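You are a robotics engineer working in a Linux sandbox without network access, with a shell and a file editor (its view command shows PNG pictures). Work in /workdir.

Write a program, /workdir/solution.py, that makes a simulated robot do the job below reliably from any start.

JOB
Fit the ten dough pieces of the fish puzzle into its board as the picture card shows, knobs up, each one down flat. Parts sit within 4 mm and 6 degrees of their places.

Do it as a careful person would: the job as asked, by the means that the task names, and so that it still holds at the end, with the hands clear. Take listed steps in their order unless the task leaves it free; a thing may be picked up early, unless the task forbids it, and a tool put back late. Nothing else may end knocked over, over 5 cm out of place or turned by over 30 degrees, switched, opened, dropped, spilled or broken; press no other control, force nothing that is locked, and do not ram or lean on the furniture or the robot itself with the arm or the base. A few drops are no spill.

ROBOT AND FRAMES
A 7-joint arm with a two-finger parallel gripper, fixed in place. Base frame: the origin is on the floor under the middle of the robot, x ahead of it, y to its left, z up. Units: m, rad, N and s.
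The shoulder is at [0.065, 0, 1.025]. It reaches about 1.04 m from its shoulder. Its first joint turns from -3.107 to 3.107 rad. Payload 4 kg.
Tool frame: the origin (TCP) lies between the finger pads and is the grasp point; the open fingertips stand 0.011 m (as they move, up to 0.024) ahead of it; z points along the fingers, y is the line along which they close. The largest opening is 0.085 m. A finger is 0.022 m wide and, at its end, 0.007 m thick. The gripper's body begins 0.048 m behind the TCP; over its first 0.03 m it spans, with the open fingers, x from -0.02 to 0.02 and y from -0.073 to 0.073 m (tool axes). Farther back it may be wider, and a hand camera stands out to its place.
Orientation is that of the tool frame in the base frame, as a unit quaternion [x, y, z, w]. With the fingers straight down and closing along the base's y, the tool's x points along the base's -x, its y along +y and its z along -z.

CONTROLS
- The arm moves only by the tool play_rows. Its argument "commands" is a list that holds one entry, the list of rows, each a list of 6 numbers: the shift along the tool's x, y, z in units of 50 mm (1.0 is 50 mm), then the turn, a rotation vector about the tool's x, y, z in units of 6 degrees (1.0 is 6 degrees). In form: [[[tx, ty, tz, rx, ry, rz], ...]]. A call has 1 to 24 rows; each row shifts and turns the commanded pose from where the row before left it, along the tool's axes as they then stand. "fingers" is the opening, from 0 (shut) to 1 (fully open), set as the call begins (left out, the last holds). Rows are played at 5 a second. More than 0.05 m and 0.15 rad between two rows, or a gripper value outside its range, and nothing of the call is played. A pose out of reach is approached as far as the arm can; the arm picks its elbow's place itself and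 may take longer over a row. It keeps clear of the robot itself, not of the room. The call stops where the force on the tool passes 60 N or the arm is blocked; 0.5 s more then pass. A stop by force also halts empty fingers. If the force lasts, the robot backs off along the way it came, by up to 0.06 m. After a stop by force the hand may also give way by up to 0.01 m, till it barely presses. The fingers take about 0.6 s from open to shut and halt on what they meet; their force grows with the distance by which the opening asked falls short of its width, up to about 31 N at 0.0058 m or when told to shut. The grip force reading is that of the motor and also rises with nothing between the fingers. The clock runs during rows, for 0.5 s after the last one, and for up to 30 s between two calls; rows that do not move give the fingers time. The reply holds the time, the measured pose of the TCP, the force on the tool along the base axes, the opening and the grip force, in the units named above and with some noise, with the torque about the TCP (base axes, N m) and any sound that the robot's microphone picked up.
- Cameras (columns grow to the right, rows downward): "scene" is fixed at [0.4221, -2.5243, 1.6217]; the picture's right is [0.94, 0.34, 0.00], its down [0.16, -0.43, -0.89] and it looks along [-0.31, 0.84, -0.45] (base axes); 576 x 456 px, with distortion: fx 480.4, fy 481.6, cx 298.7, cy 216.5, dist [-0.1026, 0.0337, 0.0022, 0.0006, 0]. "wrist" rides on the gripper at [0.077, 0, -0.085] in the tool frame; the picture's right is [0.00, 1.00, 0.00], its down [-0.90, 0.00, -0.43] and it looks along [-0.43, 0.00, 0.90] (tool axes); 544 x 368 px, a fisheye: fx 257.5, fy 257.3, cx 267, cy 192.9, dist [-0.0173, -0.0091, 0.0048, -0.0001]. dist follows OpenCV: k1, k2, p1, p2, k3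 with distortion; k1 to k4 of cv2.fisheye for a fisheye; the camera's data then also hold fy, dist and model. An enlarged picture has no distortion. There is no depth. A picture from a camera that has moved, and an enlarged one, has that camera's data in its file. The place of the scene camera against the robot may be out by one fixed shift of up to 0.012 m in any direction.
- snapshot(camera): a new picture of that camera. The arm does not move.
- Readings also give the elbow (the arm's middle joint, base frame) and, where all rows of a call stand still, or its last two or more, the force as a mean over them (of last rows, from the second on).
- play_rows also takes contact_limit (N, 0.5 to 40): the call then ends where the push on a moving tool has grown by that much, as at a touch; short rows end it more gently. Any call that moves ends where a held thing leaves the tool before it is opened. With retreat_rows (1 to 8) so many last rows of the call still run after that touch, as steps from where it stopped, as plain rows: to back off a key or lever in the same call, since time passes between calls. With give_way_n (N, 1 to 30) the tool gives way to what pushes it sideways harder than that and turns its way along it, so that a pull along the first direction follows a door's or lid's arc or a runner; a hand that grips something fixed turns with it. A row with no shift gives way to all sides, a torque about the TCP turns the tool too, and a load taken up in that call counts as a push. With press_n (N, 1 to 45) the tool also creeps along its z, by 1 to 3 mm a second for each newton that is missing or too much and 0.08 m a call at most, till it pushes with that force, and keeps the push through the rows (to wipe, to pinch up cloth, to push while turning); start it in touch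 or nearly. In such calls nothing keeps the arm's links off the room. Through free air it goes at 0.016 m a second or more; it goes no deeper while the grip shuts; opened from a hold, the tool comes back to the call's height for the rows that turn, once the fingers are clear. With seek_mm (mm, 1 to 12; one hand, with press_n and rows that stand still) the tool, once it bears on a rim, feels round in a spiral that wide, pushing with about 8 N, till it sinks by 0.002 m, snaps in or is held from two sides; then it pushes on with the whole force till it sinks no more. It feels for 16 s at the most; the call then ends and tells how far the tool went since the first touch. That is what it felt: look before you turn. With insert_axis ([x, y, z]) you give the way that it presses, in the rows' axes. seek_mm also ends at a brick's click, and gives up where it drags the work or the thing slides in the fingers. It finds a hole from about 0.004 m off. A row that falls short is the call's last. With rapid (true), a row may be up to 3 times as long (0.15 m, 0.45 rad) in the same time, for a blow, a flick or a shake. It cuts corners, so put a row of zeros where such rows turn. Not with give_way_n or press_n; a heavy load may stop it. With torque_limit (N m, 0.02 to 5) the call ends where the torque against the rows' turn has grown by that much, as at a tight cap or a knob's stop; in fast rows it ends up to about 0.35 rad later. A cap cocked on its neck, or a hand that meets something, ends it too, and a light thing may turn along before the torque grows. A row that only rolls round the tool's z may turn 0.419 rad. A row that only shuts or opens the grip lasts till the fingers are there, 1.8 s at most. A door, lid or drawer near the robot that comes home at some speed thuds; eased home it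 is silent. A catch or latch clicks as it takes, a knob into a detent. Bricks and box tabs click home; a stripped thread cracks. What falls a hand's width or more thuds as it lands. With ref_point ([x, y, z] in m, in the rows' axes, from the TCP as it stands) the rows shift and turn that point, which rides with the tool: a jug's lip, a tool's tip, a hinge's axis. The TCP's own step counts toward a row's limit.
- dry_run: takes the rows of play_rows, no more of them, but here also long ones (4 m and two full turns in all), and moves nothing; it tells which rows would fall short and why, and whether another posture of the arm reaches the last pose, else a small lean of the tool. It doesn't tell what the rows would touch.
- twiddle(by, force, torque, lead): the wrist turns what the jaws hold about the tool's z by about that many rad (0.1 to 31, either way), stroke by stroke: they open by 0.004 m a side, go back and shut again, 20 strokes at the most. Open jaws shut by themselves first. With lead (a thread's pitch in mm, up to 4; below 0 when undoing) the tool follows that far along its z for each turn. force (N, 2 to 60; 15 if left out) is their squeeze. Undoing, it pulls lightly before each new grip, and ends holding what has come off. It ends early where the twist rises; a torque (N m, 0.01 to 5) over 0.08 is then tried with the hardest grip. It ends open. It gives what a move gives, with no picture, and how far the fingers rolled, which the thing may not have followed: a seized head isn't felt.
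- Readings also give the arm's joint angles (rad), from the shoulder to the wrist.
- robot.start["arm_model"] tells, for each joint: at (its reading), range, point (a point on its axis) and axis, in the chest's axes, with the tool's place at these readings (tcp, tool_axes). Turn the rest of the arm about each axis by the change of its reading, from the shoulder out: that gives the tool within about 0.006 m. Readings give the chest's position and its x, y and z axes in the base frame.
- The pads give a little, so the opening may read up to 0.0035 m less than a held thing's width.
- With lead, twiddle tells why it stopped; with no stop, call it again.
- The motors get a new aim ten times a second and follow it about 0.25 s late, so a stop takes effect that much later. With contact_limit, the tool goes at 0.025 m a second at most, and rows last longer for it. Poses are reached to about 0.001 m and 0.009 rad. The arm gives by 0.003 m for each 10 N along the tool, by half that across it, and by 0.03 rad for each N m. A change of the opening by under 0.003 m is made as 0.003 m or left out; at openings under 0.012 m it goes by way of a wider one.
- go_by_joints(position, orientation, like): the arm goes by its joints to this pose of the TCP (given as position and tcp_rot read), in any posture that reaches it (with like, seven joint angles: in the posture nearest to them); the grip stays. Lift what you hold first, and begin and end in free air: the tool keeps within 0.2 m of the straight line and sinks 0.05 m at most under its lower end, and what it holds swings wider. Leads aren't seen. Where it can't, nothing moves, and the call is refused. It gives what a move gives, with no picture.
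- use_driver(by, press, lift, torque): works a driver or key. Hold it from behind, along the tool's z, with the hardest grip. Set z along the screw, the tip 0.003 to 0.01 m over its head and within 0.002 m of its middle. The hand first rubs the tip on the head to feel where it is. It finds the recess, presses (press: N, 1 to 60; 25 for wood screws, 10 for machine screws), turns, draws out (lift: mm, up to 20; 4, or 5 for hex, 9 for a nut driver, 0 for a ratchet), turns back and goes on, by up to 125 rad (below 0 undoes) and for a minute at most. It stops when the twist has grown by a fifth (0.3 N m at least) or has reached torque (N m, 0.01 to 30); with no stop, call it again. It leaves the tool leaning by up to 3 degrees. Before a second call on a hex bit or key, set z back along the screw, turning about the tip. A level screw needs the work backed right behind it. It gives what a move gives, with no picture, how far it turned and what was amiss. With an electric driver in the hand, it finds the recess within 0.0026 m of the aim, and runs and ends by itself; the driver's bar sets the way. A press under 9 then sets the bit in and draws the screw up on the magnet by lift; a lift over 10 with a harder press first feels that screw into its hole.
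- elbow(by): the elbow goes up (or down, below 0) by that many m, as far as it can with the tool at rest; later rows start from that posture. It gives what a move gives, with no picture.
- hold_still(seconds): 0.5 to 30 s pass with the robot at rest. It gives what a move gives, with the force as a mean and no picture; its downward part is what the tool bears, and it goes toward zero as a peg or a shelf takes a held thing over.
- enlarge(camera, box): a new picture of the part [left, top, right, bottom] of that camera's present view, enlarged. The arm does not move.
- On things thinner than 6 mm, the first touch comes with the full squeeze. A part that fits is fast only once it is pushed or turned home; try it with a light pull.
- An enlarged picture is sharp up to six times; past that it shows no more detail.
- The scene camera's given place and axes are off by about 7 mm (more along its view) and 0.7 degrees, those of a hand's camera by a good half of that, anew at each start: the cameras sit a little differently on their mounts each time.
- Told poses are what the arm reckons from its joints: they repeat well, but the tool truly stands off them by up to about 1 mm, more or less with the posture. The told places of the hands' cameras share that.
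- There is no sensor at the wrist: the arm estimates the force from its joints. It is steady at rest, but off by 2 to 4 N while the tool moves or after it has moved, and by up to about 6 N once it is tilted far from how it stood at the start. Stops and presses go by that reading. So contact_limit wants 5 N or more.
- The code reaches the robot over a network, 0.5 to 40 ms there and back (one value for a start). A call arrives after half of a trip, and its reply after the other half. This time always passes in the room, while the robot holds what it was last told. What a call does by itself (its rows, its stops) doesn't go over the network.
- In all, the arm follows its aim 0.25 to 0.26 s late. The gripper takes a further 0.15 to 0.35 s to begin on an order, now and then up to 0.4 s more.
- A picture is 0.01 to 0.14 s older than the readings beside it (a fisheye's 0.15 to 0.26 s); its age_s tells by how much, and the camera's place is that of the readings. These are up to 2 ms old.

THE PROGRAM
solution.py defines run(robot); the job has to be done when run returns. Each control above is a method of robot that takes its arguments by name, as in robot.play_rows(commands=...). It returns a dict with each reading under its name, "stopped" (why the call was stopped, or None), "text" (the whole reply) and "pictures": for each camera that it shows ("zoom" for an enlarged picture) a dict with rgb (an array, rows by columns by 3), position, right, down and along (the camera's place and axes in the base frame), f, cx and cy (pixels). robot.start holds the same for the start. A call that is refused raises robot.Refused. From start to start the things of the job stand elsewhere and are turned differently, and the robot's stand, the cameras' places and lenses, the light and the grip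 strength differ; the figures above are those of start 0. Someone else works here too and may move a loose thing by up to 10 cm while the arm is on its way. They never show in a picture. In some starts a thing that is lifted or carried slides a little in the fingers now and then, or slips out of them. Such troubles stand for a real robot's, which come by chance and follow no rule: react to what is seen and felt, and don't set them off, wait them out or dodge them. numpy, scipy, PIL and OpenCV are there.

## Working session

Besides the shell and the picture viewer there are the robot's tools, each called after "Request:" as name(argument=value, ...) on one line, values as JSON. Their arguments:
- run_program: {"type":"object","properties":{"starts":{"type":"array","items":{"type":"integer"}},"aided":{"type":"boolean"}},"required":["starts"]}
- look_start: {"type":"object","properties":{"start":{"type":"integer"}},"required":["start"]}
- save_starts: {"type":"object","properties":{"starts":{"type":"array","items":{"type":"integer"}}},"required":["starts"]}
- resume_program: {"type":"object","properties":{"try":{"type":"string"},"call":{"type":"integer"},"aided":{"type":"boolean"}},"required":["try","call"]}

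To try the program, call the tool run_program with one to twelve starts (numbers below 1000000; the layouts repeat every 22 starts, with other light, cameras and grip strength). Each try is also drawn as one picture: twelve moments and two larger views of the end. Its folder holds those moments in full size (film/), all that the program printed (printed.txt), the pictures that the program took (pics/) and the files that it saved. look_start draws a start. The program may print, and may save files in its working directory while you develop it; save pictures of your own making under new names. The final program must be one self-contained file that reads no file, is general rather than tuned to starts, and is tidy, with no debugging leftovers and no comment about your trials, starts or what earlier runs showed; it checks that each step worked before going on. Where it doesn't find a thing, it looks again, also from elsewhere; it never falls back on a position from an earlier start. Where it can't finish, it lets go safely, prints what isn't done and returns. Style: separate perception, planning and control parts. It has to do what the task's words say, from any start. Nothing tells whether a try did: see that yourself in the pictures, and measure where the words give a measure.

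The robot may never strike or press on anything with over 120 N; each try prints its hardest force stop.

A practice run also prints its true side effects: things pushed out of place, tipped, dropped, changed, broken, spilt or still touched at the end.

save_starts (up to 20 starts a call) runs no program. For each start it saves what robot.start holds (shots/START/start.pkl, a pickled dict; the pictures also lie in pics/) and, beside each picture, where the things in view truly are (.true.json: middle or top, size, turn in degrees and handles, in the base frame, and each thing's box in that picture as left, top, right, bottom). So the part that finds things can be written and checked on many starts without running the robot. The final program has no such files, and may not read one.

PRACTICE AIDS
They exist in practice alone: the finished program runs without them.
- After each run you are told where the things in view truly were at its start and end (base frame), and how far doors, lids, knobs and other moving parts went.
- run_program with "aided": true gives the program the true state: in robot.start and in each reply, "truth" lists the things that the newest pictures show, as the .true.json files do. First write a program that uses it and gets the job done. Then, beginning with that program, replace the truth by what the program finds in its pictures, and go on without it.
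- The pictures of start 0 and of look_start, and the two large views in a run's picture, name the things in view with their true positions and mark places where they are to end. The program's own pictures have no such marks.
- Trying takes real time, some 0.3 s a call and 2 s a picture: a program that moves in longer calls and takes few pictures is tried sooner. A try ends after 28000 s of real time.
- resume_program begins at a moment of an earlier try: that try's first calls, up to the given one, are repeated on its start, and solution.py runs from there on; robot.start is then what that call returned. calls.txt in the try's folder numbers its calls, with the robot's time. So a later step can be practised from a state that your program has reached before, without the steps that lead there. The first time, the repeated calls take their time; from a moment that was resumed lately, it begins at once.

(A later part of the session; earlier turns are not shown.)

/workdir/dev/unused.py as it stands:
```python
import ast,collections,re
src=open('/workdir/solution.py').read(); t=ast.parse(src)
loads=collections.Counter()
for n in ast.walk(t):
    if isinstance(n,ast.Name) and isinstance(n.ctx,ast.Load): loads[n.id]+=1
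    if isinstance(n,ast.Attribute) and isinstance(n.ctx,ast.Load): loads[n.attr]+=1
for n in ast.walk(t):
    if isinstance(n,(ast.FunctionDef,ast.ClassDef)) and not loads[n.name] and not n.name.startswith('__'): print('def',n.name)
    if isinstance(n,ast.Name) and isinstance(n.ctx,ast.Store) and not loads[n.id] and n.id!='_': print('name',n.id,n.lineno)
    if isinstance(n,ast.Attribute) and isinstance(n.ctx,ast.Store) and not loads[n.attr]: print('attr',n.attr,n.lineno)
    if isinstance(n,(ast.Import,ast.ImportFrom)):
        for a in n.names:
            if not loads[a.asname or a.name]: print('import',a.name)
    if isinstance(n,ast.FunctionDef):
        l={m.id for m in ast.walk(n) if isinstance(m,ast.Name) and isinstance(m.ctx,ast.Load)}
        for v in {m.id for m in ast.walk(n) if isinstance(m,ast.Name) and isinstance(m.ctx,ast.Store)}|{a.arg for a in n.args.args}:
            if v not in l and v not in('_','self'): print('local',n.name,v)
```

```bash
cd /workdir && cat src/c_planning.py
```

```text
# ======================================================================
# Planning
# ======================================================================

TRAVEL_RISE = 43 * MM    # of the grip point over the tallest piece, empty or with a piece
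SPOT_HEIGHT = 35 * MM    # over a knob, for the last look at it
HOVER = 15.5 * MM        # of a piece over its seat, just clear of its neighbours


class Stance(namedtuple("Stance", "point yaw tilt bank", defaults=[0.0])):
    """A hand pose, given by the point where a held knob's middle is.

    The camera sits on the side opposite to `yaw`.  A positive `tilt` about the
    closing axis points the fingers toward the camera's side and leaves the pads upright.
    `bank` is the slope of the closing axis.
    """

    def pose(self):
        ahead = np.array([np.cos(self.yaw), np.sin(self.yaw), 0])
        axes = turn(self.bank * ahead) @ np.c_[-ahead, np.cross(UP, ahead), -UP] @ turn([0, self.tilt, 0])
        # The lowest corner of the fingertips stays a fixed way under the knob's middle.
        across = -4 * MM * np.clip(self.tilt / (20 * DEG), -1, 1)
        corner = (FINGER_HALF_WIDTH - abs(across)) * abs(np.sin(self.tilt))
        depth = (9.5 * MM - corner) / np.cos(self.tilt)
        return frame(self.point - axes @ [across, 0, FINGERTIP - depth], axes)

    def at(self, point):
        return self._replace(point=np.array(point, float))

    def raised(self, by):
        return self.at(self.point + by * UP)

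    def backed(self, by):
        return self.at(self.point - by * self.pose()[:3, 2])

    def level(self, z):
        return self.at([*self.point[:2], z])

    def toward(self, other, share):
        return Stance(*(a + share * (b - a) for a, b in zip(self, other)))

    def gap(self, other):
        """How far another stance is: distance and angle."""
        return np.linalg.norm(other.point - self.point), np.linalg.norm(np.subtract(other[1:], self[1:]))

    def bringing(self, local, target):
        """The stance turned the same way that has a point of the tool frame at a target."""
        return self.at(self.point + target - carry_points(self.pose(), local))

    def moving(self, hold, goal):
        """The nearest stance that has a held piece at a level pose."""
        held = self.pose() @ hold.pose
        up = held[:3, 2] @ hand_axes(self.pose())
        tilt = self.tilt - np.arctan2(up[0], up[2])
        turned = Stance(self.point, self.yaw + wrap(yaw_of(goal) - yaw_of(held)), tilt)
        return turned.bringing(hold.pose[:3, 3], goal[:3, 3])


def best_seat(piece, shape, scene):
    """The pose in the board's frame that leaves a held piece the most room on all sides."""
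    own = hull(piece.outline, carry_outline(shape, piece.outline))
    samples = np.concatenate([rim_samples(outline, 2 * MM, 4 * MM)[0] for outline in
                              (piece.outline, carry_outline(shape, piece.outline))])
    samples = samples[depth_in(own, samples) < 1.5 * MM]
    others = [carry_outline(scene.seated[other] @ scene.shapes[other] if other in scene.seated else other.place,
                            other.outline) for other in PIECES if other is not piece]

    def pose_at(x):
        return nudged(piece.place, np.array([x[0], x[1], 0, 0, 0, x[2] / piece.radius]) * MM)

    def crowding(x):
        points = carry_outline(pose_at(x), samples)
        room = np.min([depth_in(RECESS, points)] + [-depth_in(other, points) for other in others], 0)
        return np.r_[np.exp(-room / MM), 0.2 * x]

    def slopes(x):
        return np.array([crowding(x + 0.01 * axis) - crowding(x - 0.01 * axis) for axis in np.eye(3)]).T / 0.02

    return pose_at(least_squares(crowding, np.zeros(3), slopes, bounds=(-1.5, 1.5), xtol=0.01, max_nfev=10).x)


def bulge(piece, shape, direction):
    """How far a piece of some shape stands out of its own outline when it is squashed along a direction."""
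    squashed = carry_outline(shape + squash(direction, GRIP_SQUASH), piece.outline)
    return max(-depth_in(piece.outline, rim_samples(squashed, 2 * MM, 0.1 * piece.radius)[0]).min(), 0)


# One carry: its cost, the stances at both ends, and the pose on the table it ends at (None: the seat).
Carry = namedtuple("Carry", "cost start end stopover")


class Planner:
    """Chooses hand poses and ways that the arm reaches, clear of the room and the card."""

    TILTS = np.array([-10, 0, 8, 16, 24, 32, 40, 48, 55]) * DEG
    YAWS = np.arange(0, 360, 10) * DEG
    SEAT_TILT = 33 * DEG     # beyond it the fingers would meet the neighbours' knobs
    BANK = 38 * DEG          # beyond it the knuckles would

    def __init__(self, start, scene, camera_in_tool):
        model = start["arm_model"]
        points = np.array(model["point"])
        self.shoulder = points[1] + start["chest position"]
        self.upper_arm = np.linalg.norm(points[3] - points[1])
        self.forearm = np.linalg.norm(points[5] - points[3])
        self.hand = np.linalg.norm(model["tcp"] - points[5])
        self.scene = scene
        self.eye = camera_in_tool[:3, 3]
        self.missed = []     # stances that the arm did not get to

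    # ---- the arm's reach ----

    def azimuth(self, point):
        return np.arctan2(*(point - self.shoulder)[1::-1])

    def radius(self, point):
        return np.linalg.norm((point - self.shoulder)[:2])

    def around(self, azimuth, radius, z):
        return np.r_[self.shoulder[:2] + radius * np.array([np.cos(azimuth), np.sin(azimuth)]), z]

    def unwound(self, point, yaw):
        """The same direction, counted so that the last joint stays inside its range."""
        middle = self.azimuth(point) - np.pi
        return middle + wrap(yaw - middle)

    def facing(self, point, turned=0.0, tilt=0.0):
        """A stance with the camera on the far side, or turned away from that by an angle."""
        return Stance(np.array(point, float), self.azimuth(point) - np.pi + turned, tilt)

    def stance_of(self, pose):
        """The stance of a tool pose."""
        ahead = hand_axes(pose)[:, 0]
        yaw = self.unwound(pose[:3, 3], np.arctan2(ahead[1], ahead[0]))
        tilt = np.arctan2(-pose[:3, 2] @ ahead, -pose[:3, 0] @ ahead)
        return Stance(np.zeros(3), yaw, tilt, np.arcsin(pose[2, 1])).bringing(np.zeros(3), pose[:3, 3])

    def raised_elbow(self, pose):
        """The wrist and the highest place of the elbow for a tool pose."""
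        wrist = pose[:3, 3] - self.hand * pose[:3, 2]
        span = np.linalg.norm(wrist - self.shoulder)
        along = (wrist - self.shoulder) / span
        foot = (span ** 2 + self.upper_arm ** 2 - self.forearm ** 2) / (2 * span)
        rise = np.sqrt(max(self.upper_arm ** 2 - foot ** 2, 0))
        return wrist, self.shoulder + foot * along + rise * unit(UP - along[2] * along)

    def card_room(self, points):
        """How far points are from the card and the space behind it."""
        if self.scene.card is None:
            return np.ones(len(points))
        x, y, z = carry_points(np.linalg.inv(self.scene.card), points).T
        before = z * np.sin(CARD_LEAN) - y * np.cos(CARD_LEAN)
        return np.max([abs(x) - CARD_HALF_WIDTH, z - CARD_HEIGHT, before], 0)

    def clearance(self, pose):
        """The least room between the hand and the card or what may stand beside and behind the table."""
        centres, table = carry_points(pose, HAND[:, :3]), self.scene.table
        room = self.card_room(centres)
        if table is not None:
            x, y, _ = carry_points(np.linalg.inv(table), centres).T
            room = np.minimum(room, np.minimum(TABLE_HALF[0] - abs(x), TABLE_HALF[1] - y) + 15 * MM)
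        return (room - HAND[:, 3]).min()

    def strain(self, stance):
        """How awkward a stance is; infinite where it is out of reach or too near to something."""
        pose = stance.pose()
        wrist, elbow = self.raised_elbow(pose)
        spare = self.upper_arm + self.forearm - np.linalg.norm(wrist - self.shoulder)
        if not 0.014 < spare < 0.44:
            return np.inf
        forearm, fingers = unit(wrist - elbow), pose[:3, 2]
        bend = np.arccos(forearm @ fingers)
        hinge = unit(np.cross(fingers, forearm))
        roll = np.arctan2(-np.cross(hinge, pose[:3, 1]) @ fingers, hinge @ pose[:3, 1])
        plain_roll = np.pi + stance.yaw - self.azimuth(wrist)
        roll = abs(plain_roll + wrap(roll - plain_roll))
        room = self.clearance(pose)
        if roll > 2.75 or not 0.25 < bend < 1.9 or room < 0:
            return np.inf
        excess = np.array([(0.06 - spare) / 0.03, (roll - 2.0) / 0.5, (bend - 1.6) / 0.3,
                           (0.65 - bend) / 0.15, (0.04 - room) / 0.02])
        misses = sum(np.less(stance.gap(other), (0.07, 25 * DEG)).all() for other in self.missed)
        return (np.maximum(excess, 0) ** 2).sum() + 6 * misses

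    # ---- ways ----

    def home(self):
        """A stance high over the table, and joint angles near to the arm's usual posture there."""
        azimuth = 0.0 if self.scene.table is None else self.azimuth(self.scene.table[:3, 3])
        return self.facing(self.around(azimuth, 0.45, TABLE_HEIGHT + 0.32)), (azimuth, 0.5, 0, 1.3, 0, 1.4, 0)

    def hubs(self, start, end):
        """Stances by way of which the hand may go from one stance to another."""
        middle = (start.point + end.point) / 2
        centre = middle if self.scene.table is None else self.scene.table[:3, 3]
        height = max(start.point[2], end.point[2]) + 0.025
        points = [np.r_[stance.point[:2], height] for stance in (start, end)]
        points += [self.around(self.azimuth(near), radius, height)
                   for near in (centre, middle) for radius in (0.42, 0.56, 0.72)]
        yaws = [start.yaw, end.yaw] + [self.facing(centre, turned * DEG).yaw for turned in (-70, 70)]
        tilts = [start.tilt, start.tilt - 16 * DEG] if self.scene.hold else [start.tilt, end.tilt, 0.0]
        hubs = [Stance(point, yaw, tilt) for point in points for yaw in yaws for tilt in tilts]
        return [hub for hub in hubs if np.isfinite(self.strain(hub))]

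    def route(self, start, end):
        """Waypoints from one stance to another along which the arm and a held piece have room."""
        allowed = max([cost for cost in map(self.strain, (start, end)) if np.isfinite(cost)], default=0)
        tightest = min(self.clearance(start.pose()), self.clearance(end.pose()), 0.02)
        needed = min(*self.card_room(np.array([start.point, end.point])), 0.07 if self.scene.hold else 0.04)

        def length(first, second):
            return np.dot((3, 0.2), first.gap(second))

        def toll(first, second):
            shares = np.linspace(0, 1, int(length(first, second) / 0.08) + 4)[1:-1]
            stances = [first.toward(second, share) for share in shares]
            worst = min(max(map(self.strain, stances)) - allowed, 30)
            short = max(tightest - min(self.clearance(stance.pose()) for stance in stances),
                        needed - self.card_room(np.array([stance.point for stance in stances])).min())
            return max(worst, 0) + 2000 * max(short - 2 * MM, 0)

        # A best-first search; a leg's toll is worked out only once its turn has come.
        stops = [start, end, *self.hubs(start, end)]
        queue, reached = [(0.0, 0.0, True, [0])], set()
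        while True:
            rank, cost, tolled, way = heappop(queue)
            if way[-1] in reached:
                continue
            here = stops[way[-1]]
            if not tolled:
                extra = toll(stops[way[-2]], here)
                heappush(queue, (rank + extra, cost + extra, True, way))
            elif here is end:
                if cost > 6: print("   ROUTE cost", round(cost, 1), len(way) - 1)  #D
                return [stops[number] for number in way[1:]]
            else:
                reached.add(way[-1])
                for number, stop in enumerate(stops):
                    further = cost + length(here, stop) + 0.4
                    heappush(queue, (further + length(stop, end), further, False, way + [number]))

    def stages(self, start, way):
        """More waypoints on a way, so that the hand never turns far against the arm: that swings the elbow out."""
        for first, second in zip([start] + way, way):
            twist = second.yaw - first.yaw - wrap(self.azimuth(second.point) - self.azimuth(first.point))
            count = int(abs(twist) / (35 * DEG)) + 1
            yield from (first.toward(second, share) for share in np.arange(1, count + 1) / count)

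    # ---- looking ----

    def eased(self, stance):
        """The stance, or one nearer to the robot if it is awkward."""
        inward = -unit((stance.point - self.shoulder) * (1, 1, 0))
        return min((stance.at(stance.point + by * inward) for by in np.arange(0, 0.2, 0.01)),
                   key=lambda trial: self.strain(trial) + 30 * np.linalg.norm(trial.point - stance.point))

    def overviews(self, centre):
        """Stances from which the whole table is seen, the most useful ones first."""
        places = ((0, 0.52, 0.37, 0, 23), (-20, 0.5, 0.27, 0, 23), (0, 0.45, 0.32, 0, 0), (15, 0.5, 0.27, 0, 23),
                  (0, 0.42, 0.22, 90, 10), (0, 0.42, 0.22, -90, 10), (0, 0.65, 0.36, 0, 35))
        return [self.eased(self.facing(self.around(self.azimuth(centre) + aside * DEG, radius, TABLE_HEIGHT + rise),
                                       turned * DEG, tilt * DEG))
                for aside, radius, rise, turned, tilt in places]

    def calibration_stances(self):
        """Stances over the board that differ in turn, tilt and height."""
        ways = ((0, 24, 0.16), (-90, 0, 0.14), (-90, 24, 0.2), (0, 0, 0.12), (90, 0, 0.2), (90, 24, 0.14))
        for turned, tilt, rise in ways:
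            yield self.eased(self.facing(self.scene.board[:3, 3] + rise * UP, turned * DEG, tilt * DEG))

    def lookout(self, point, distance, like, slant=0.0, aside=0.0):
        """A stance whose camera sees a point past the fingers, at a slant from above.

        If it can be, it is turned by `aside`, either way, from another stance.
        """
        sight = self.eye + distance * np.array([-np.sin(12 * DEG), 0, np.cos(12 * DEG)])
        wanted = 12 * DEG + slant
        trials = [Stance(point, self.unwound(point, like.yaw + by), tilt).bringing(sight, point)
                  for by in np.arange(0, 360, 20) * DEG for tilt in wanted + np.array([0, -10, 10, 20, 35]) * DEG]
        return min(trials, key=lambda trial: self.strain(trial) + ((trial.tilt - wanted) / (8 * DEG)) ** 2
                   + (0.5 + aside) * (abs(trial.yaw - like.yaw) - aside) ** 2)

    # ---- carrying ----

    def grip_costs(self, pose, yaws):
        """The cost of working at a piece's pose for each yaw (rows) and tilt (columns)."""
        point = knob_of(pose)
        costs = np.array([[self.strain(Stance(point, self.unwound(point, yaw), tilt))
                           for tilt in self.TILTS] for yaw in yaws])
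        sideways = pose[1, 2] * np.cos(yaws) - pose[0, 2] * np.sin(yaws)
        return costs + ((self.TILTS - 18 * DEG) / (25 * DEG)) ** 2 + (sideways[:, None] / (5 * DEG)) ** 2

    def transfer(self, source, goal, costs, stopover=None):
        """The best carry from one pose to another, given the costs of the grips at the first."""
        start, end = knob_of(source), knob_of(goal)
        turned = self.YAWS + yaw_of(goal) - yaw_of(source)
        turning = self.unwound(end, turned) - self.unwound(start, self.YAWS)
        costs = costs + self.grip_costs(goal, turned) + 0.1 * turning[:, None] ** 2
        row, column = np.unravel_index(costs.argmin(), costs.shape)
        return Carry(costs[row, column], Stance(start, self.unwound(start, self.YAWS[row]), self.TILTS[column]),
                     Stance(end, self.unwound(end, turned[row]), self.TILTS[column]), stopover)

    def closing_lines(self, pose):
        """The line along which the fingers close for each yaw, in the frame of a piece at a pose."""
        yaws = self.YAWS - yaw_of(pose)
        return np.c_[-np.sin(yaws), np.cos(yaws), np.zeros(len(yaws))]

    def pick_costs(self, piece, source):
        """Like the grip costs; a grip that would deepen a dent costs more."""
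        widths = np.array([self.scene.width(piece, line) for line in self.closing_lines(source)])
        return self.grip_costs(source, self.YAWS) + (widths.max() - widths[:, None]) / 0.08

    def seating(self, piece, source, shunned=()):
        """The best carry of a piece into its seat.  Closing lines that are `shunned` cost more."""
        lines = self.closing_lines(source)
        bulges = np.array([bulge(piece, self.scene.shapes[piece], line) for line in lines])
        extra = (bulges ** 2 - bulges.min() ** 2) / (0.6 * MM) ** 2
        extra += sum(1.5 * (abs(lines @ line) > 0.95) for line in shunned)
        costs = self.pick_costs(piece, source) + extra[:, None]
        costs[:, self.TILTS > self.SEAT_TILT] = np.inf
        return self.transfer(source, self.scene.board @ piece.place, costs)

    def free_spot(self, piece, near):
        """A bare place on the table, easy to reach and near a point, where a piece can be laid down."""
        scene = self.scene
        x, y = np.meshgrid(*(np.linspace(0.09 - half, half - 0.09, 36) for half in TABLE_HALF))
        local = np.c_[x.ravel(), y.ravel()]
        spots = at_height(carry_outline(scene.table, local), scene.height)
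        rooms = [(TABLE_HALF - abs(local)).min(1) - 0.02, self.card_room(spots) - 0.02,
                 [scene.board_gap(spot) for spot in spots]]
        rooms += [np.linalg.norm(spots - pose[:3, 3], axis=1) - other.radius
                  for other, pose in scene.loose.items() if other is not piece]
        short = np.maximum(piece.radius + 0.02 - np.min(rooms, 0), 0)
        awkward = np.array([self.radius(spot) - 0.5 for spot in spots])
        costs = (short / 0.005) ** 2 + (awkward / 0.06) ** 2 + 4 * np.linalg.norm(spots - near, axis=1)
        return spots[costs.argmin()]

    def laying_down(self, piece, source):
        """The best carry of a piece to a free spot, from which it is then easy to seat."""
        spot = self.free_spot(piece, source[:3, 3])
        costs = self.pick_costs(piece, source)
        options = []
        for yaw in np.arange(0, 360, 60) * DEG:
            goal = flat(*spot, yaw_of(self.scene.board) + yaw)
            carry = self.transfer(source, goal, costs, goal)
            if np.isfinite(carry.cost):
                options.append(carry._replace(cost=carry.cost + min(self.seating(piece, goal).cost, 50)))
        return min(options, key=lambda carry: carry.cost, default=None)

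    def setting_down(self, stance):
        """A stance near the present one and a pose on the table for the piece that is held."""
        spot = self.free_spot(self.scene.hold.piece, stance.point)
        goals = [flat(*spot, yaw) for yaw in self.YAWS]
        ends = [stance.moving(self.scene.hold, goal) for goal in goals]
        ends = [end._replace(yaw=self.unwound(spot, end.yaw)) for end in ends]
        return min(zip(ends, goals), key=lambda pair: self.strain(pair[0]) + 0.3 * (pair[0].yaw - stance.yaw) ** 2)

    def edge_grip(self, piece, source):
        """The best way to take a tipped piece by both faces, at its raised edge.

        Between the two stances the open fingers swing it up about its lowest corner, into line with the pads.
        """
        outline = carry_outline(self.scene.shapes[piece], piece.outline)
        normals = edge_normals(outline)
        pivot = min(carry_points(source, piece.corners), key=lambda corner: corner[2])
        options = []
        for closing, tilt, most in product((source[:3, 2], -source[:3, 2]), self.TILTS, np.linspace(0, self.BANK, 5)):
            yaw = self.unwound(pivot, np.arctan2(-closing[0], closing[1]))
            slope = np.arcsin(closing[2])
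            bank = np.clip(slope, -most, most)
            outward = unit(-Stance(pivot, yaw, tilt, slope).pose()[:3, 2] @ source[:3, :2])
            edge = 1 / (normals @ outward / (normals * outline).sum(1)).max()
            point = np.r_[max(edge - 3 * MM, 19 * MM) * outward, PIECE_TOP / 2]
            swing = turn((bank - slope) * np.array([np.cos(yaw), np.sin(yaw), 0]))
            swung = frame(pivot, swing) @ frame(-pivot) @ source
            start, end = (Stance(carry_points(pose, point), yaw, tilt, bank) for pose in (source, swung))
            cost = self.strain(start) + (tilt / (15 * DEG)) ** 2 + ((bank - slope) / (12 * DEG)) ** 2
            options.append(Carry(cost, start, end, swung))
        return min(options, key=lambda carry: carry.cost)

    def tipping_back(self, stance):
        """A stance near the present one that stands a piece held by its faces on the table, leaning knob up."""
        piece, pose, shape = self.scene.hold
        spot = self.free_spot(piece, stance.point)
        ends = [Stance(spot, self.unwound(spot, yaw), stance.tilt, np.sign(pose[1, 2]) * self.BANK)
                .bringing(pose[:3, 3], spot) for yaw in self.YAWS]
        lowest = carry_points(ends[0].pose() @ pose @ shape, piece.corners)[:, 2].min()
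        return min((end.raised(self.scene.height + MM - lowest) for end in ends),
                   key=lambda end: self.strain(end) + 0.3 * (end.yaw - stance.yaw) ** 2)

    def carry(self, piece, shunned):
        """The next carry of a loose piece: straight into its seat if that is easy, else by way of the table."""
        source = self.scene.loose[piece]
        if tipped(source):
            carry = self.edge_grip(piece, source)
            return carry if np.isfinite(carry.cost) else None
        options = [self.seating(piece, source, shunned)] if self.scene.on_table(piece) else []
        if not options or options[0].cost > 9:
            detour = self.laying_down(piece, source)
            options += [detour._replace(cost=detour.cost + 5)] if detour else []
        best = min(options, key=lambda carry: carry.cost, default=None)
        return best if best and np.isfinite(best.cost) else None
```

```bash
cd /workdir && dev/build.sh final && grep -c '#D' solution.py; awk 'length>120' solution.py | wc -l; python dev/unused.py; grep -n 'open(\|imwrite\|np.save\|pickle\|truth' solution.py; cp solution.py dev/final_088.py; cp -r src dev/src_ctx13; cat src/z_dev.py; cat dev/t_dents.py
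```

```text
1990 solution.py
0
0


import pickle, builtins, time, traceback
K = np.array([1e3, 1e3, 1e3, 57.3, 57.3, 57.3])
np.set_printoptions(precision=3, suppress=True, linewidth=200, legacy='1.25')
def show(s): return f"{np.round(s.fit.params*np.r_[K,100],2)} {s.fit.support:.2f} {s.fit.length}+{s.fit.extra}"
_LOG = []
_out = open('out.txt', 'w')
def print(*a, **k):
    builtins.print(*a, file=_out, flush=True)
    if not str(a[0]).startswith(('  ', 'CARRY')): builtins.print(*a)
class Proxy:
    def __init__(s, robot): s.r = robot; s.start = robot.start; s.Refused = robot.Refused; s.n = 0; s.last = robot.start
    def __getattr__(s, name):
        def call(**kw):
            r = getattr(s.r, name)(**kw); s.n += 1
            if name in ('snapshot', 'enlarge'):
                sc = s.job.scene; ix = PIECES.index
                pic = dict(r['pictures']['wrist' if name == 'snapshot' else 'zoom']); pic['rgb'] = cv2.imencode('.png', pic['rgb'])[1]
                _LOG.append(dict(n=s.n, pic=pic, truth=r.get('truth'), grip=s.last['grip_width'], gf=s.last['grip_force'], tool=s.job.camera.view(r['pictures']['wrist' if name == 'snapshot' else 'zoom']).tool, told=s.job.camera.view(r['pictures']['wrist' if name == 'snapshot' else 'zoom']).told, gains=s.job.camera.gains, mount=s.job.camera.mount,
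                    tag=[f.name for f in traceback.extract_stack() if f.name not in ('call', 'close', 'wide', 'look', 'look_down')][-1],
                    scene=dict(height=sc.height, table=sc.table, card=sc.card, board=sc.board, hold=sc.hold and (ix(sc.hold.piece), *sc.hold[1:]),
                               **{k: {ix(p): v for p, v in getattr(sc, k).items()} for k in ('loose', 'seated', 'shapes', 'pinched')})))
                print('  pic', len(_LOG) - 1, _LOG[-1]['tag'], 'call', s.n, 't', s.last['t'])
            else: s.last = r
            return r
        return call
def run(robot):
    p = Proxy(robot); p.job = Job(p); t = time.time()
    try: p.job.run()
    finally:
        pickle.dump(_LOG, open('log.pkl', 'wb')); sc = p.job.scene
        builtins.print('calls', p.n, 'pics', len(_LOG), 'real %.0f' % (time.time() - t), 'attempts', list(p.job.attempts.values()))
        if sc.seated: builtins.print('worst offset', np.round(np.max([q.offset(v) for q, v in sc.seated.items()], 0) * [1e3, 57.3], 2))
exec(open('/workdir/dev/base.py').read())
import re
for d in sorted(glob.glob('/workdir/runs/'+sys.argv[1])):
    L=load(d.split('/')[-1]); sh=L[-1]['scene']['shapes']; t=open(d+'/out.txt').read()
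    gf=[float(m) for m in re.findall(r'(?:STOP|pinch [\d.]+|steady) [\d.]+ ([\d.]+)',t)]
    print(d.split('/')[-1],[int(round(100*(1-np.linalg.svd(sh[k][:2,:2])[1].min()))) for k in range(10)],sorted(gf)[-4:])
```

```bash
cd /workdir && cat src/b3_scene.py
```

```text
# A piece as fitted to a picture: its pose, how it is squashed, and the fit itself.
Sighting = namedtuple("Sighting", "pose shape fit")
# The piece in the fingers: its pose in the tool frame and its shape there.
Hold = namedtuple("Hold", "piece pose shape")


def spread_of(shift, rise, lean, yaw, squashing=0.0):
    """Allowances for a piece's fit, from millimetres, degrees and a share of its width."""
    return np.r_[np.array([shift, shift, rise]) * MM, np.array([lean, lean, yaw]) * DEG, squashing]


class Scene:
    """What is known of the table and the things on it."""

    def __init__(self):
        self.height = TABLE_HEIGHT
        self.table = self.card = self.board = self.hold = None
        self.loose = {}     # poses in the base frame
        self.seated = {}    # poses in the board's frame
        self.strays = []    # colour and place of each patch that could not be told
        self.shapes = {piece: np.eye(4) for piece in PIECES}
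        self.pinched = {piece: np.zeros(3) for piece in PIECES}   # the last grip's line, in the piece's frame

    def missing(self):
        return [piece for piece in PIECES if piece not in self.loose and piece not in self.seated
                and not (self.hold and self.hold.piece is piece)]

    def lacks(self, colour):
        return any(piece.colour == colour for piece in self.missing())

    def lying(self):
        """The pose in the base frame of each piece that is known and not held."""
        return {**self.loose, **{piece: self.board @ pose for piece, pose in self.seated.items()}}

    def forget(self, piece):
        self.loose.pop(piece, None)
        self.seated.pop(piece, None)

    def forms(self, piece):
        """The shapes that a piece may have: as last seen, dented by its last grip, or as it was made."""
        if not self.pinched[piece].any():
            return [self.shapes[piece]]
        return [self.shapes[piece] + squash(self.pinched[piece], dent) for dent in (0, 0.08, 0.16)] + [np.eye(4)]

    def width(self, piece, direction):
        """The share of its width along a direction that a piece has kept."""
        return np.linalg.norm(self.shapes[piece][:3, :3] @ direction)

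    def board_gap(self, point):
        """How far a point is from the board, seen from above."""
        local = carry_points(np.linalg.inv(self.board), point)[:2]
        return np.linalg.norm(np.maximum(abs(local) - BOARD_HALF, 0))

    def on_table(self, piece):
        return piece.lies_flat(self.loose[piece], self.height)

    def tallest(self):
        """The height of the highest knob or corner of a piece that is not held, or of a seated one's knob."""
        tops = [carry_points(pose, np.r_[piece.corners, [KNOB_TOP * UP]])[:, 2].max()
                for piece, pose in self.loose.items()]
        return max(tops + [self.height + RECESS_FLOOR + KNOB_TOP])

    def blocked(self, piece):
        """Whether another piece, known or not, may lie on a piece's seat."""
        seat = carry_outline(self.board @ piece.place, piece.outline)
        discs = [(point, 40 * MM) for colour, point in self.strays if self.lacks(colour)]
        discs += [(pose[:3, 3], other.radius) for other, pose in self.loose.items()
                  if other is not piece and not self.on_table(other)]
        return any(depth_in(seat, [centre[:2]])[0] > -radius for centre, radius in discs)

    def solids(self, view, but=None):
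        """All that may hide something in a view, apart from one piece."""
        bodies = {piece: pose @ self.shapes[piece] for piece, pose in self.lying().items()}
        if self.hold:
            bodies[self.hold.piece] = view.tool @ self.hold.pose @ self.hold.shape
        solids = [solid for piece, pose in bodies.items() if piece is not but
                  for solid in piece_solids(piece, pose)]
        return solids + self.card_solids()

    def card_solids(self):
        return [] if self.card is None else [card_solid(self.card)]

    def rim_feature(self, views, piece, pose, rim):
        """The rim of a piece at a pose, which its own knob, the board and other things may hide."""
        solids = {view: self.solids(view, but=piece) + [knob_solid(pose)] for view in views}
        return Feature(rim, piece.colour,
                       lambda view, points: view.hidden(points, solids[view]) | view.sunken(points, self.board))

    # ---- the board ----

    def fit_board(self, view, guess, shift, rise, reaches):
        """The board with its seated pieces near a guess; `shift` and `rise` (mm) say how far off that may be."""
        level = flat(*guess[:2, 3], self.height, yaw_of(guess))
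        spread = np.array([shift, shift, rise, 3 * rise, 3 * rise, 5 * shift]) * MM
        solids = self.solids(view)
        rims = [Feature(BOARD_RIM, "wood", lambda _, points: view.hidden(points, solids))]
        rims += [self.rim_feature([view], piece, self.board @ pose, piece.rim.carried(pose @ self.shapes[piece]))
                 for piece, pose in self.seated.items()]
        return fit_outline([view], rims, lambda step: nudged(level, step), spread, reaches)

    def track_board(self, view):
        """Updates the board from a view; false if it isn't where it was."""
        fit = self.fit_board(view, self.board, 1.5, 0.7, (4, 2, 1))
        print("   board", np.round(difference(fit.pose, self.board) * K, 2), round(fit.support, 2), fit.length)  #D
        if fit.support < 0.5 or fit.length < 25:
            return False
        self.board = fit.pose
        return True

    def find_board(self, view):
        """Searches a wide view for the board."""
        known, self.seated = self.seated, {}
        centre = np.r_[self.table[:2, 3], self.height]
        match = match_board(view, centre, 0.5, np.arange(0, 360, 5) * DEG, self.solids(view))
        self.seated, before, self.board = known, self.board, match.pose
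        fit = self.fit_board(view, match.pose, 12, 2, (16, 10, 5, 3, 2))
        print("   find board", round(match.score, 2), round(fit.support, 2), fit.length)  #D
        found = match.score > 0.25 and fit.support > 0.55 and fit.length > 120
        self.board = fit.pose if found else before
        return found

    # ---- the pieces ----

    def fit_piece(self, views, piece, pose, shape, spread, reaches, with_knob=False):
        """A piece near a pose.  It shifts and turns about its knob, along the hand's level axes."""
        axes, knob = hand_axes(views[0].tool), knob_of(pose)
        narrower = squash(self.pinched[piece], 1.0)

        def rigid(params):
            return frame(knob + axes @ params[:3], turn(axes @ params[3:6])) @ frame(-knob) @ pose

        features = [self.rim_feature(views, piece, pose, piece.rim)]
        if with_knob:
            features.append(Feature(KNOB, "wood", lambda view, points: view.hidden(points, self.solids(view, piece))))
        fit = fit_outline(views, features, lambda params: rigid(params) @ (shape + params[6] * narrower),
                          spread, reaches)
        return Sighting(rigid(fit.params), shape + fit.params[6] * narrower, fit)

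    def patches(self, view, colour, centre, half, cell):
        """The patches of a colour on the table that no known piece explains."""
        chart = Chart([view], np.r_[centre[:2], self.height + PIECE_TOP], half, cell, self.card_solids())
        known = [prism(pose, grown(piece.outline, 4 * MM), -5 * MM, PIECE_TOP + 4 * MM)
                 for piece, pose in self.lying().items() if piece.colour == colour]
        painted_line = max(round(7 * MM / cell), 3)
        patches = [patch[~view.hidden(patch, known)] for patch in chart.patches(colour, 2e-4, bridge=painted_line)]
        to_table = np.linalg.inv(self.table)
        return [patch for patch in patches if len(patch) * cell ** 2 > 2e-4
                and (abs(carry_points(to_table, patch.mean(0))[:2]) - TABLE_HALF < 0.01).all()]

    def patch_near(self, view, colour, point):
        return min(self.patches(view, colour, point, 0.11, MM),
                   key=lambda patch: np.linalg.norm(patch.mean(0) - point), default=None)

    def guesses(self, view, colour, point):
        """The likely pieces, level poses and shapes for a patch of colour whose top is at a point."""
        for piece in PIECES:
            if piece.colour == colour and piece not in self.seated:
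                for shape in self.forms(piece):
                    outline = carry_outline(shape, piece.outline)
                    matches = match_piece(view, outline, colour, point - PIECE_TOP * UP, self.card_solids())
                    for match in matches[:4]:
                        if match.score > max(0.2, matches[0].score - 0.15):
                            yield piece, match.pose, shape

    def accept(self, sightings, views):
        """Records the best of some sightings if it shows most of an outline and has no close rival."""
        def quality(entry):
            piece, sighting = entry
            return sighting.fit.length / (len(views) * len(piece.rim.upper)), sighting.fit.support

        sightings = sorted(sightings, key=lambda entry: -sum(quality(entry)))
        print("   accept", [(e[0].name, round(yaw_of(e[1].pose) / DEG), *np.round(quality(e), 2).tolist()) for e in sightings[:3]])  #D
        if not sightings:
            return None
        piece, sighting = sightings[0]
        covered, support = quality(sightings[0])
        rivals = [sum(quality((other, rival))) for other, rival in sightings
                  if other is not piece or abs(difference(rival.pose, sighting.pose)[5]) > 20 * DEG]
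        if support < 0.75 or covered < (0.65 if len(views) == 1 else 0.3):
            return None
        if max(rivals, default=0) > covered + support - 0.15:
            return None
        self.record(piece, sighting)
        return piece

    def identify(self, view, colour, point):
        """Finds which piece lies flat on the table at a point, and how."""
        return self.accept([
            (piece, self.fit_piece([view], piece, pose, shape, spread_of(4, 0, 0, 8, 0.04), (5, 3, 1.5)))
            for piece, pose, shape in self.guesses(view, colour, point)], [view])

    def fit_leaning(self, views, piece, pose, shape):
        """A piece near a pose, at any height and lean."""
        rough = self.fit_piece(views, piece, pose, shape, spread_of(5, 8, 15, 10, 0.03), (10, 7, 5), with_knob=True)
        return self.fit_piece(views, piece, rough.pose, rough.shape, spread_of(3, 5, 8, 5, 0.02), (5, 3, 2, 1.5),
                              with_knob=True)

    def triangulate(self, views, colour, point):
        """Finds which piece lies knob up at a point, at any height; the first view is from above."""
        eye = views[0].eye
        tops = [point + (eye - point) * rise / (eye - point)[2] for rise in np.array([0, 10, 20, 30]) * MM]
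        return self.accept([(piece, self.fit_leaning(views, piece, pose, shape))
                            for top in tops for piece, pose, shape in self.guesses(views[0], colour, top)], views)

    def knob_misfit(self, views, piece, pose):
        """The share of a knob's axis at which the views show something other than wood."""
        points = carry_points(pose, np.arange(15, 33, 2)[:, None] * MM * UP)
        body = prism(pose, piece.outline, 0, PIECE_TOP)
        return np.mean([(classify(view.sample(view.pixels(points)[None])[0], view.ceiling) != LABEL["wood"])
                        & ~view.hidden(points, self.solids(view) + [body]) for view in views])

    def find_tumbled(self, views, colour, point):
        """Finds which piece is at a point, in whatever attitude."""
        patches = [self.patch_near(view, colour, point) for view in views]
        eyes = np.array([view.eye for view, patch in zip(views, patches) if patch is not None])
        patches = [patch for patch in patches if patch is not None]
        if len(patches) < 2:
            return None
        options = [(match.score - 4 * self.knob_misfit(views, piece, match.pose), piece, match.pose, shape)
                   for piece in self.missing() if piece.colour == colour for shape in self.forms(piece)
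                   for match in match_solid(eyes, patches, carry_points(shape, piece.corners))]
        score, piece, pose, shape = max(options, key=lambda option: option[0])
        print("   tumbled", piece.name, round(score, 2), np.round(pose[:3, 3], 3), np.round(pose[:3, 2], 2), round(lean_of(pose) / DEG))  #D
        if not tipped(pose):
            return self.accept([(piece, self.fit_leaning(views, piece, pose, shape))], views)
        if score < -3.5 or carry_points(pose, piece.corners)[:, 2].min() < self.height - 8 * MM:
            return None
        self.loose[piece] = pose
        return piece

    def in_place(self, piece, pose):
        """Whether a piece at a pose is down flat in its seat."""
        local = np.linalg.inv(self.board) @ pose
        distance, angle = piece.offset(local)
        return piece.lies_flat(local, RECESS_FLOOR) and distance < 3 * MM and angle < 4.5 * DEG

    def record(self, piece, sighting):
        """Notes a piece as seated or as loose."""
        self.forget(piece)
        pose, self.shapes[piece] = sighting.pose, sighting.shape
        if self.in_place(piece, pose):
            local = np.linalg.inv(self.board) @ pose
            self.seated[piece] = flat(*local[:2, 3], RECESS_FLOOR, yaw_of(local))
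        elif piece.lies_flat(pose, self.height):
            self.loose[piece] = flat(*pose[:2, 3], self.height, yaw_of(pose))
        else:
            self.loose[piece] = pose

    def track_loose(self, view, piece):
        """Updates a loose piece; false if it isn't there.  On the board, shade may hide more of its outline."""
        sighting = self.fit_piece([view], piece, self.loose[piece], self.shapes[piece],
                                  spread_of(3, 0, 0, 4.5), (7.5, 4, 2, 1))
        print("   loose", show(sighting), np.round(np.diag(sighting.shape), 2))  #D
        if sighting.fit.support < (0.7 if self.on_table(piece) else 0.55) or sighting.fit.length < 25:
            return False
        self.loose[piece] = sighting.pose
        return True

    def track_seated(self, view):
        """Updates the seated pieces that a view shows well."""
        for piece, pose in self.seated.items():
            sighting = self.fit_piece([view], piece, self.board @ pose, self.shapes[piece],
                                      spread_of(0.3, 0, 0, 0.4), (1.5, 1))
            if sighting.fit.support > 0.7 and sighting.fit.length > 25:
                print("   neighbour", piece.name, show(sighting))  #D
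                self.seated[piece] = np.linalg.inv(self.board) @ sighting.pose

    def take_hold(self, view, piece):
        """Measures a piece that has just been pinched and still rests where it lay."""
        pose = self.loose[piece]
        shape = self.shapes[piece] + squash(self.pinched[piece], GRIP_SQUASH)
        sighting = self.fit_piece([view], piece, pose, shape, spread_of(1.5, 0.2, 0.3, 3, 0.05), (5, 3, 2, 1))
        print("   pinched", show(sighting))  #D
        if sighting.fit.support < 0.6 or sighting.fit.length < 20:
            return False
        self.forget(piece)
        self.hold = Hold(piece, np.linalg.inv(view.tool) @ sighting.pose, sighting.shape)
        return True

    def track_hold(self, view):
        """Updates the held piece.  Returns how far any part of its rim has been pushed up, or None if unseen."""
        piece, pose = self.hold.piece, view.tool @ self.hold.pose
        sighting = self.fit_piece([view], piece, pose, self.hold.shape, spread_of(0.3, 0, 0, 0.6, 0.015), (2, 1))
        print("   held", show(sighting))  #D
        shift = np.linalg.norm(sighting.fit.params[:2])
        if sighting.fit.support < 0.8 or shift > 0.5 * MM:
            sliding = np.r_[np.array([3, 0.4, 3]) * MM, np.array([3, 10, 4]) * DEG, 0.02]
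            rough = self.fit_piece([view], piece, pose, self.hold.shape, sliding, (10, 6, 3, 2))
            sighting = self.fit_piece([view], piece, rough.pose, rough.shape, sliding, (4, 3, 2, 1), with_knob=True)
            print("   slid", show(rough), np.round(sighting.fit.params * np.r_[K, 100], 1), round(sighting.fit.support, 2), sighting.fit.extra)  #D
        if sighting.fit.support < 0.6 or sighting.fit.length < 15:
            return None
        self.hold = Hold(piece, np.linalg.inv(view.tool) @ sighting.pose, sighting.shape)
        return (carry_points(sighting.pose, piece.rim.upper) - carry_points(pose, piece.rim.upper))[:, 2].max()

    def sight_flat(self, view, piece, pose):
        """Measures a piece that should lie flat at a pose, from above; None if it doesn't."""
        for shape in self.forms(piece):
            level = self.fit_piece([view], piece, pose, shape, spread_of(2, 0, 0, 3, 0.04), (6, 3))
            sighting = self.fit_piece([view], piece, level.pose, level.shape, spread_of(3, 4, 8, 2, 0.02), (4, 2, 1),
                                      with_knob=True)
            print("   confirm", piece.name, show(level), show(sighting))  #D
            fit = sighting.fit
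            if fit.support > 0.65 and fit.length > 0.25 * len(piece.rim.upper) and fit.extra >= 8:
                if not piece.lies_flat(sighting.pose, pose[2, 3]):
                    return None
                return self.fit_piece([view], piece, level.pose, level.shape, spread_of(1, 0, 0, 2, 0.02), (2, 1))
        return None
```

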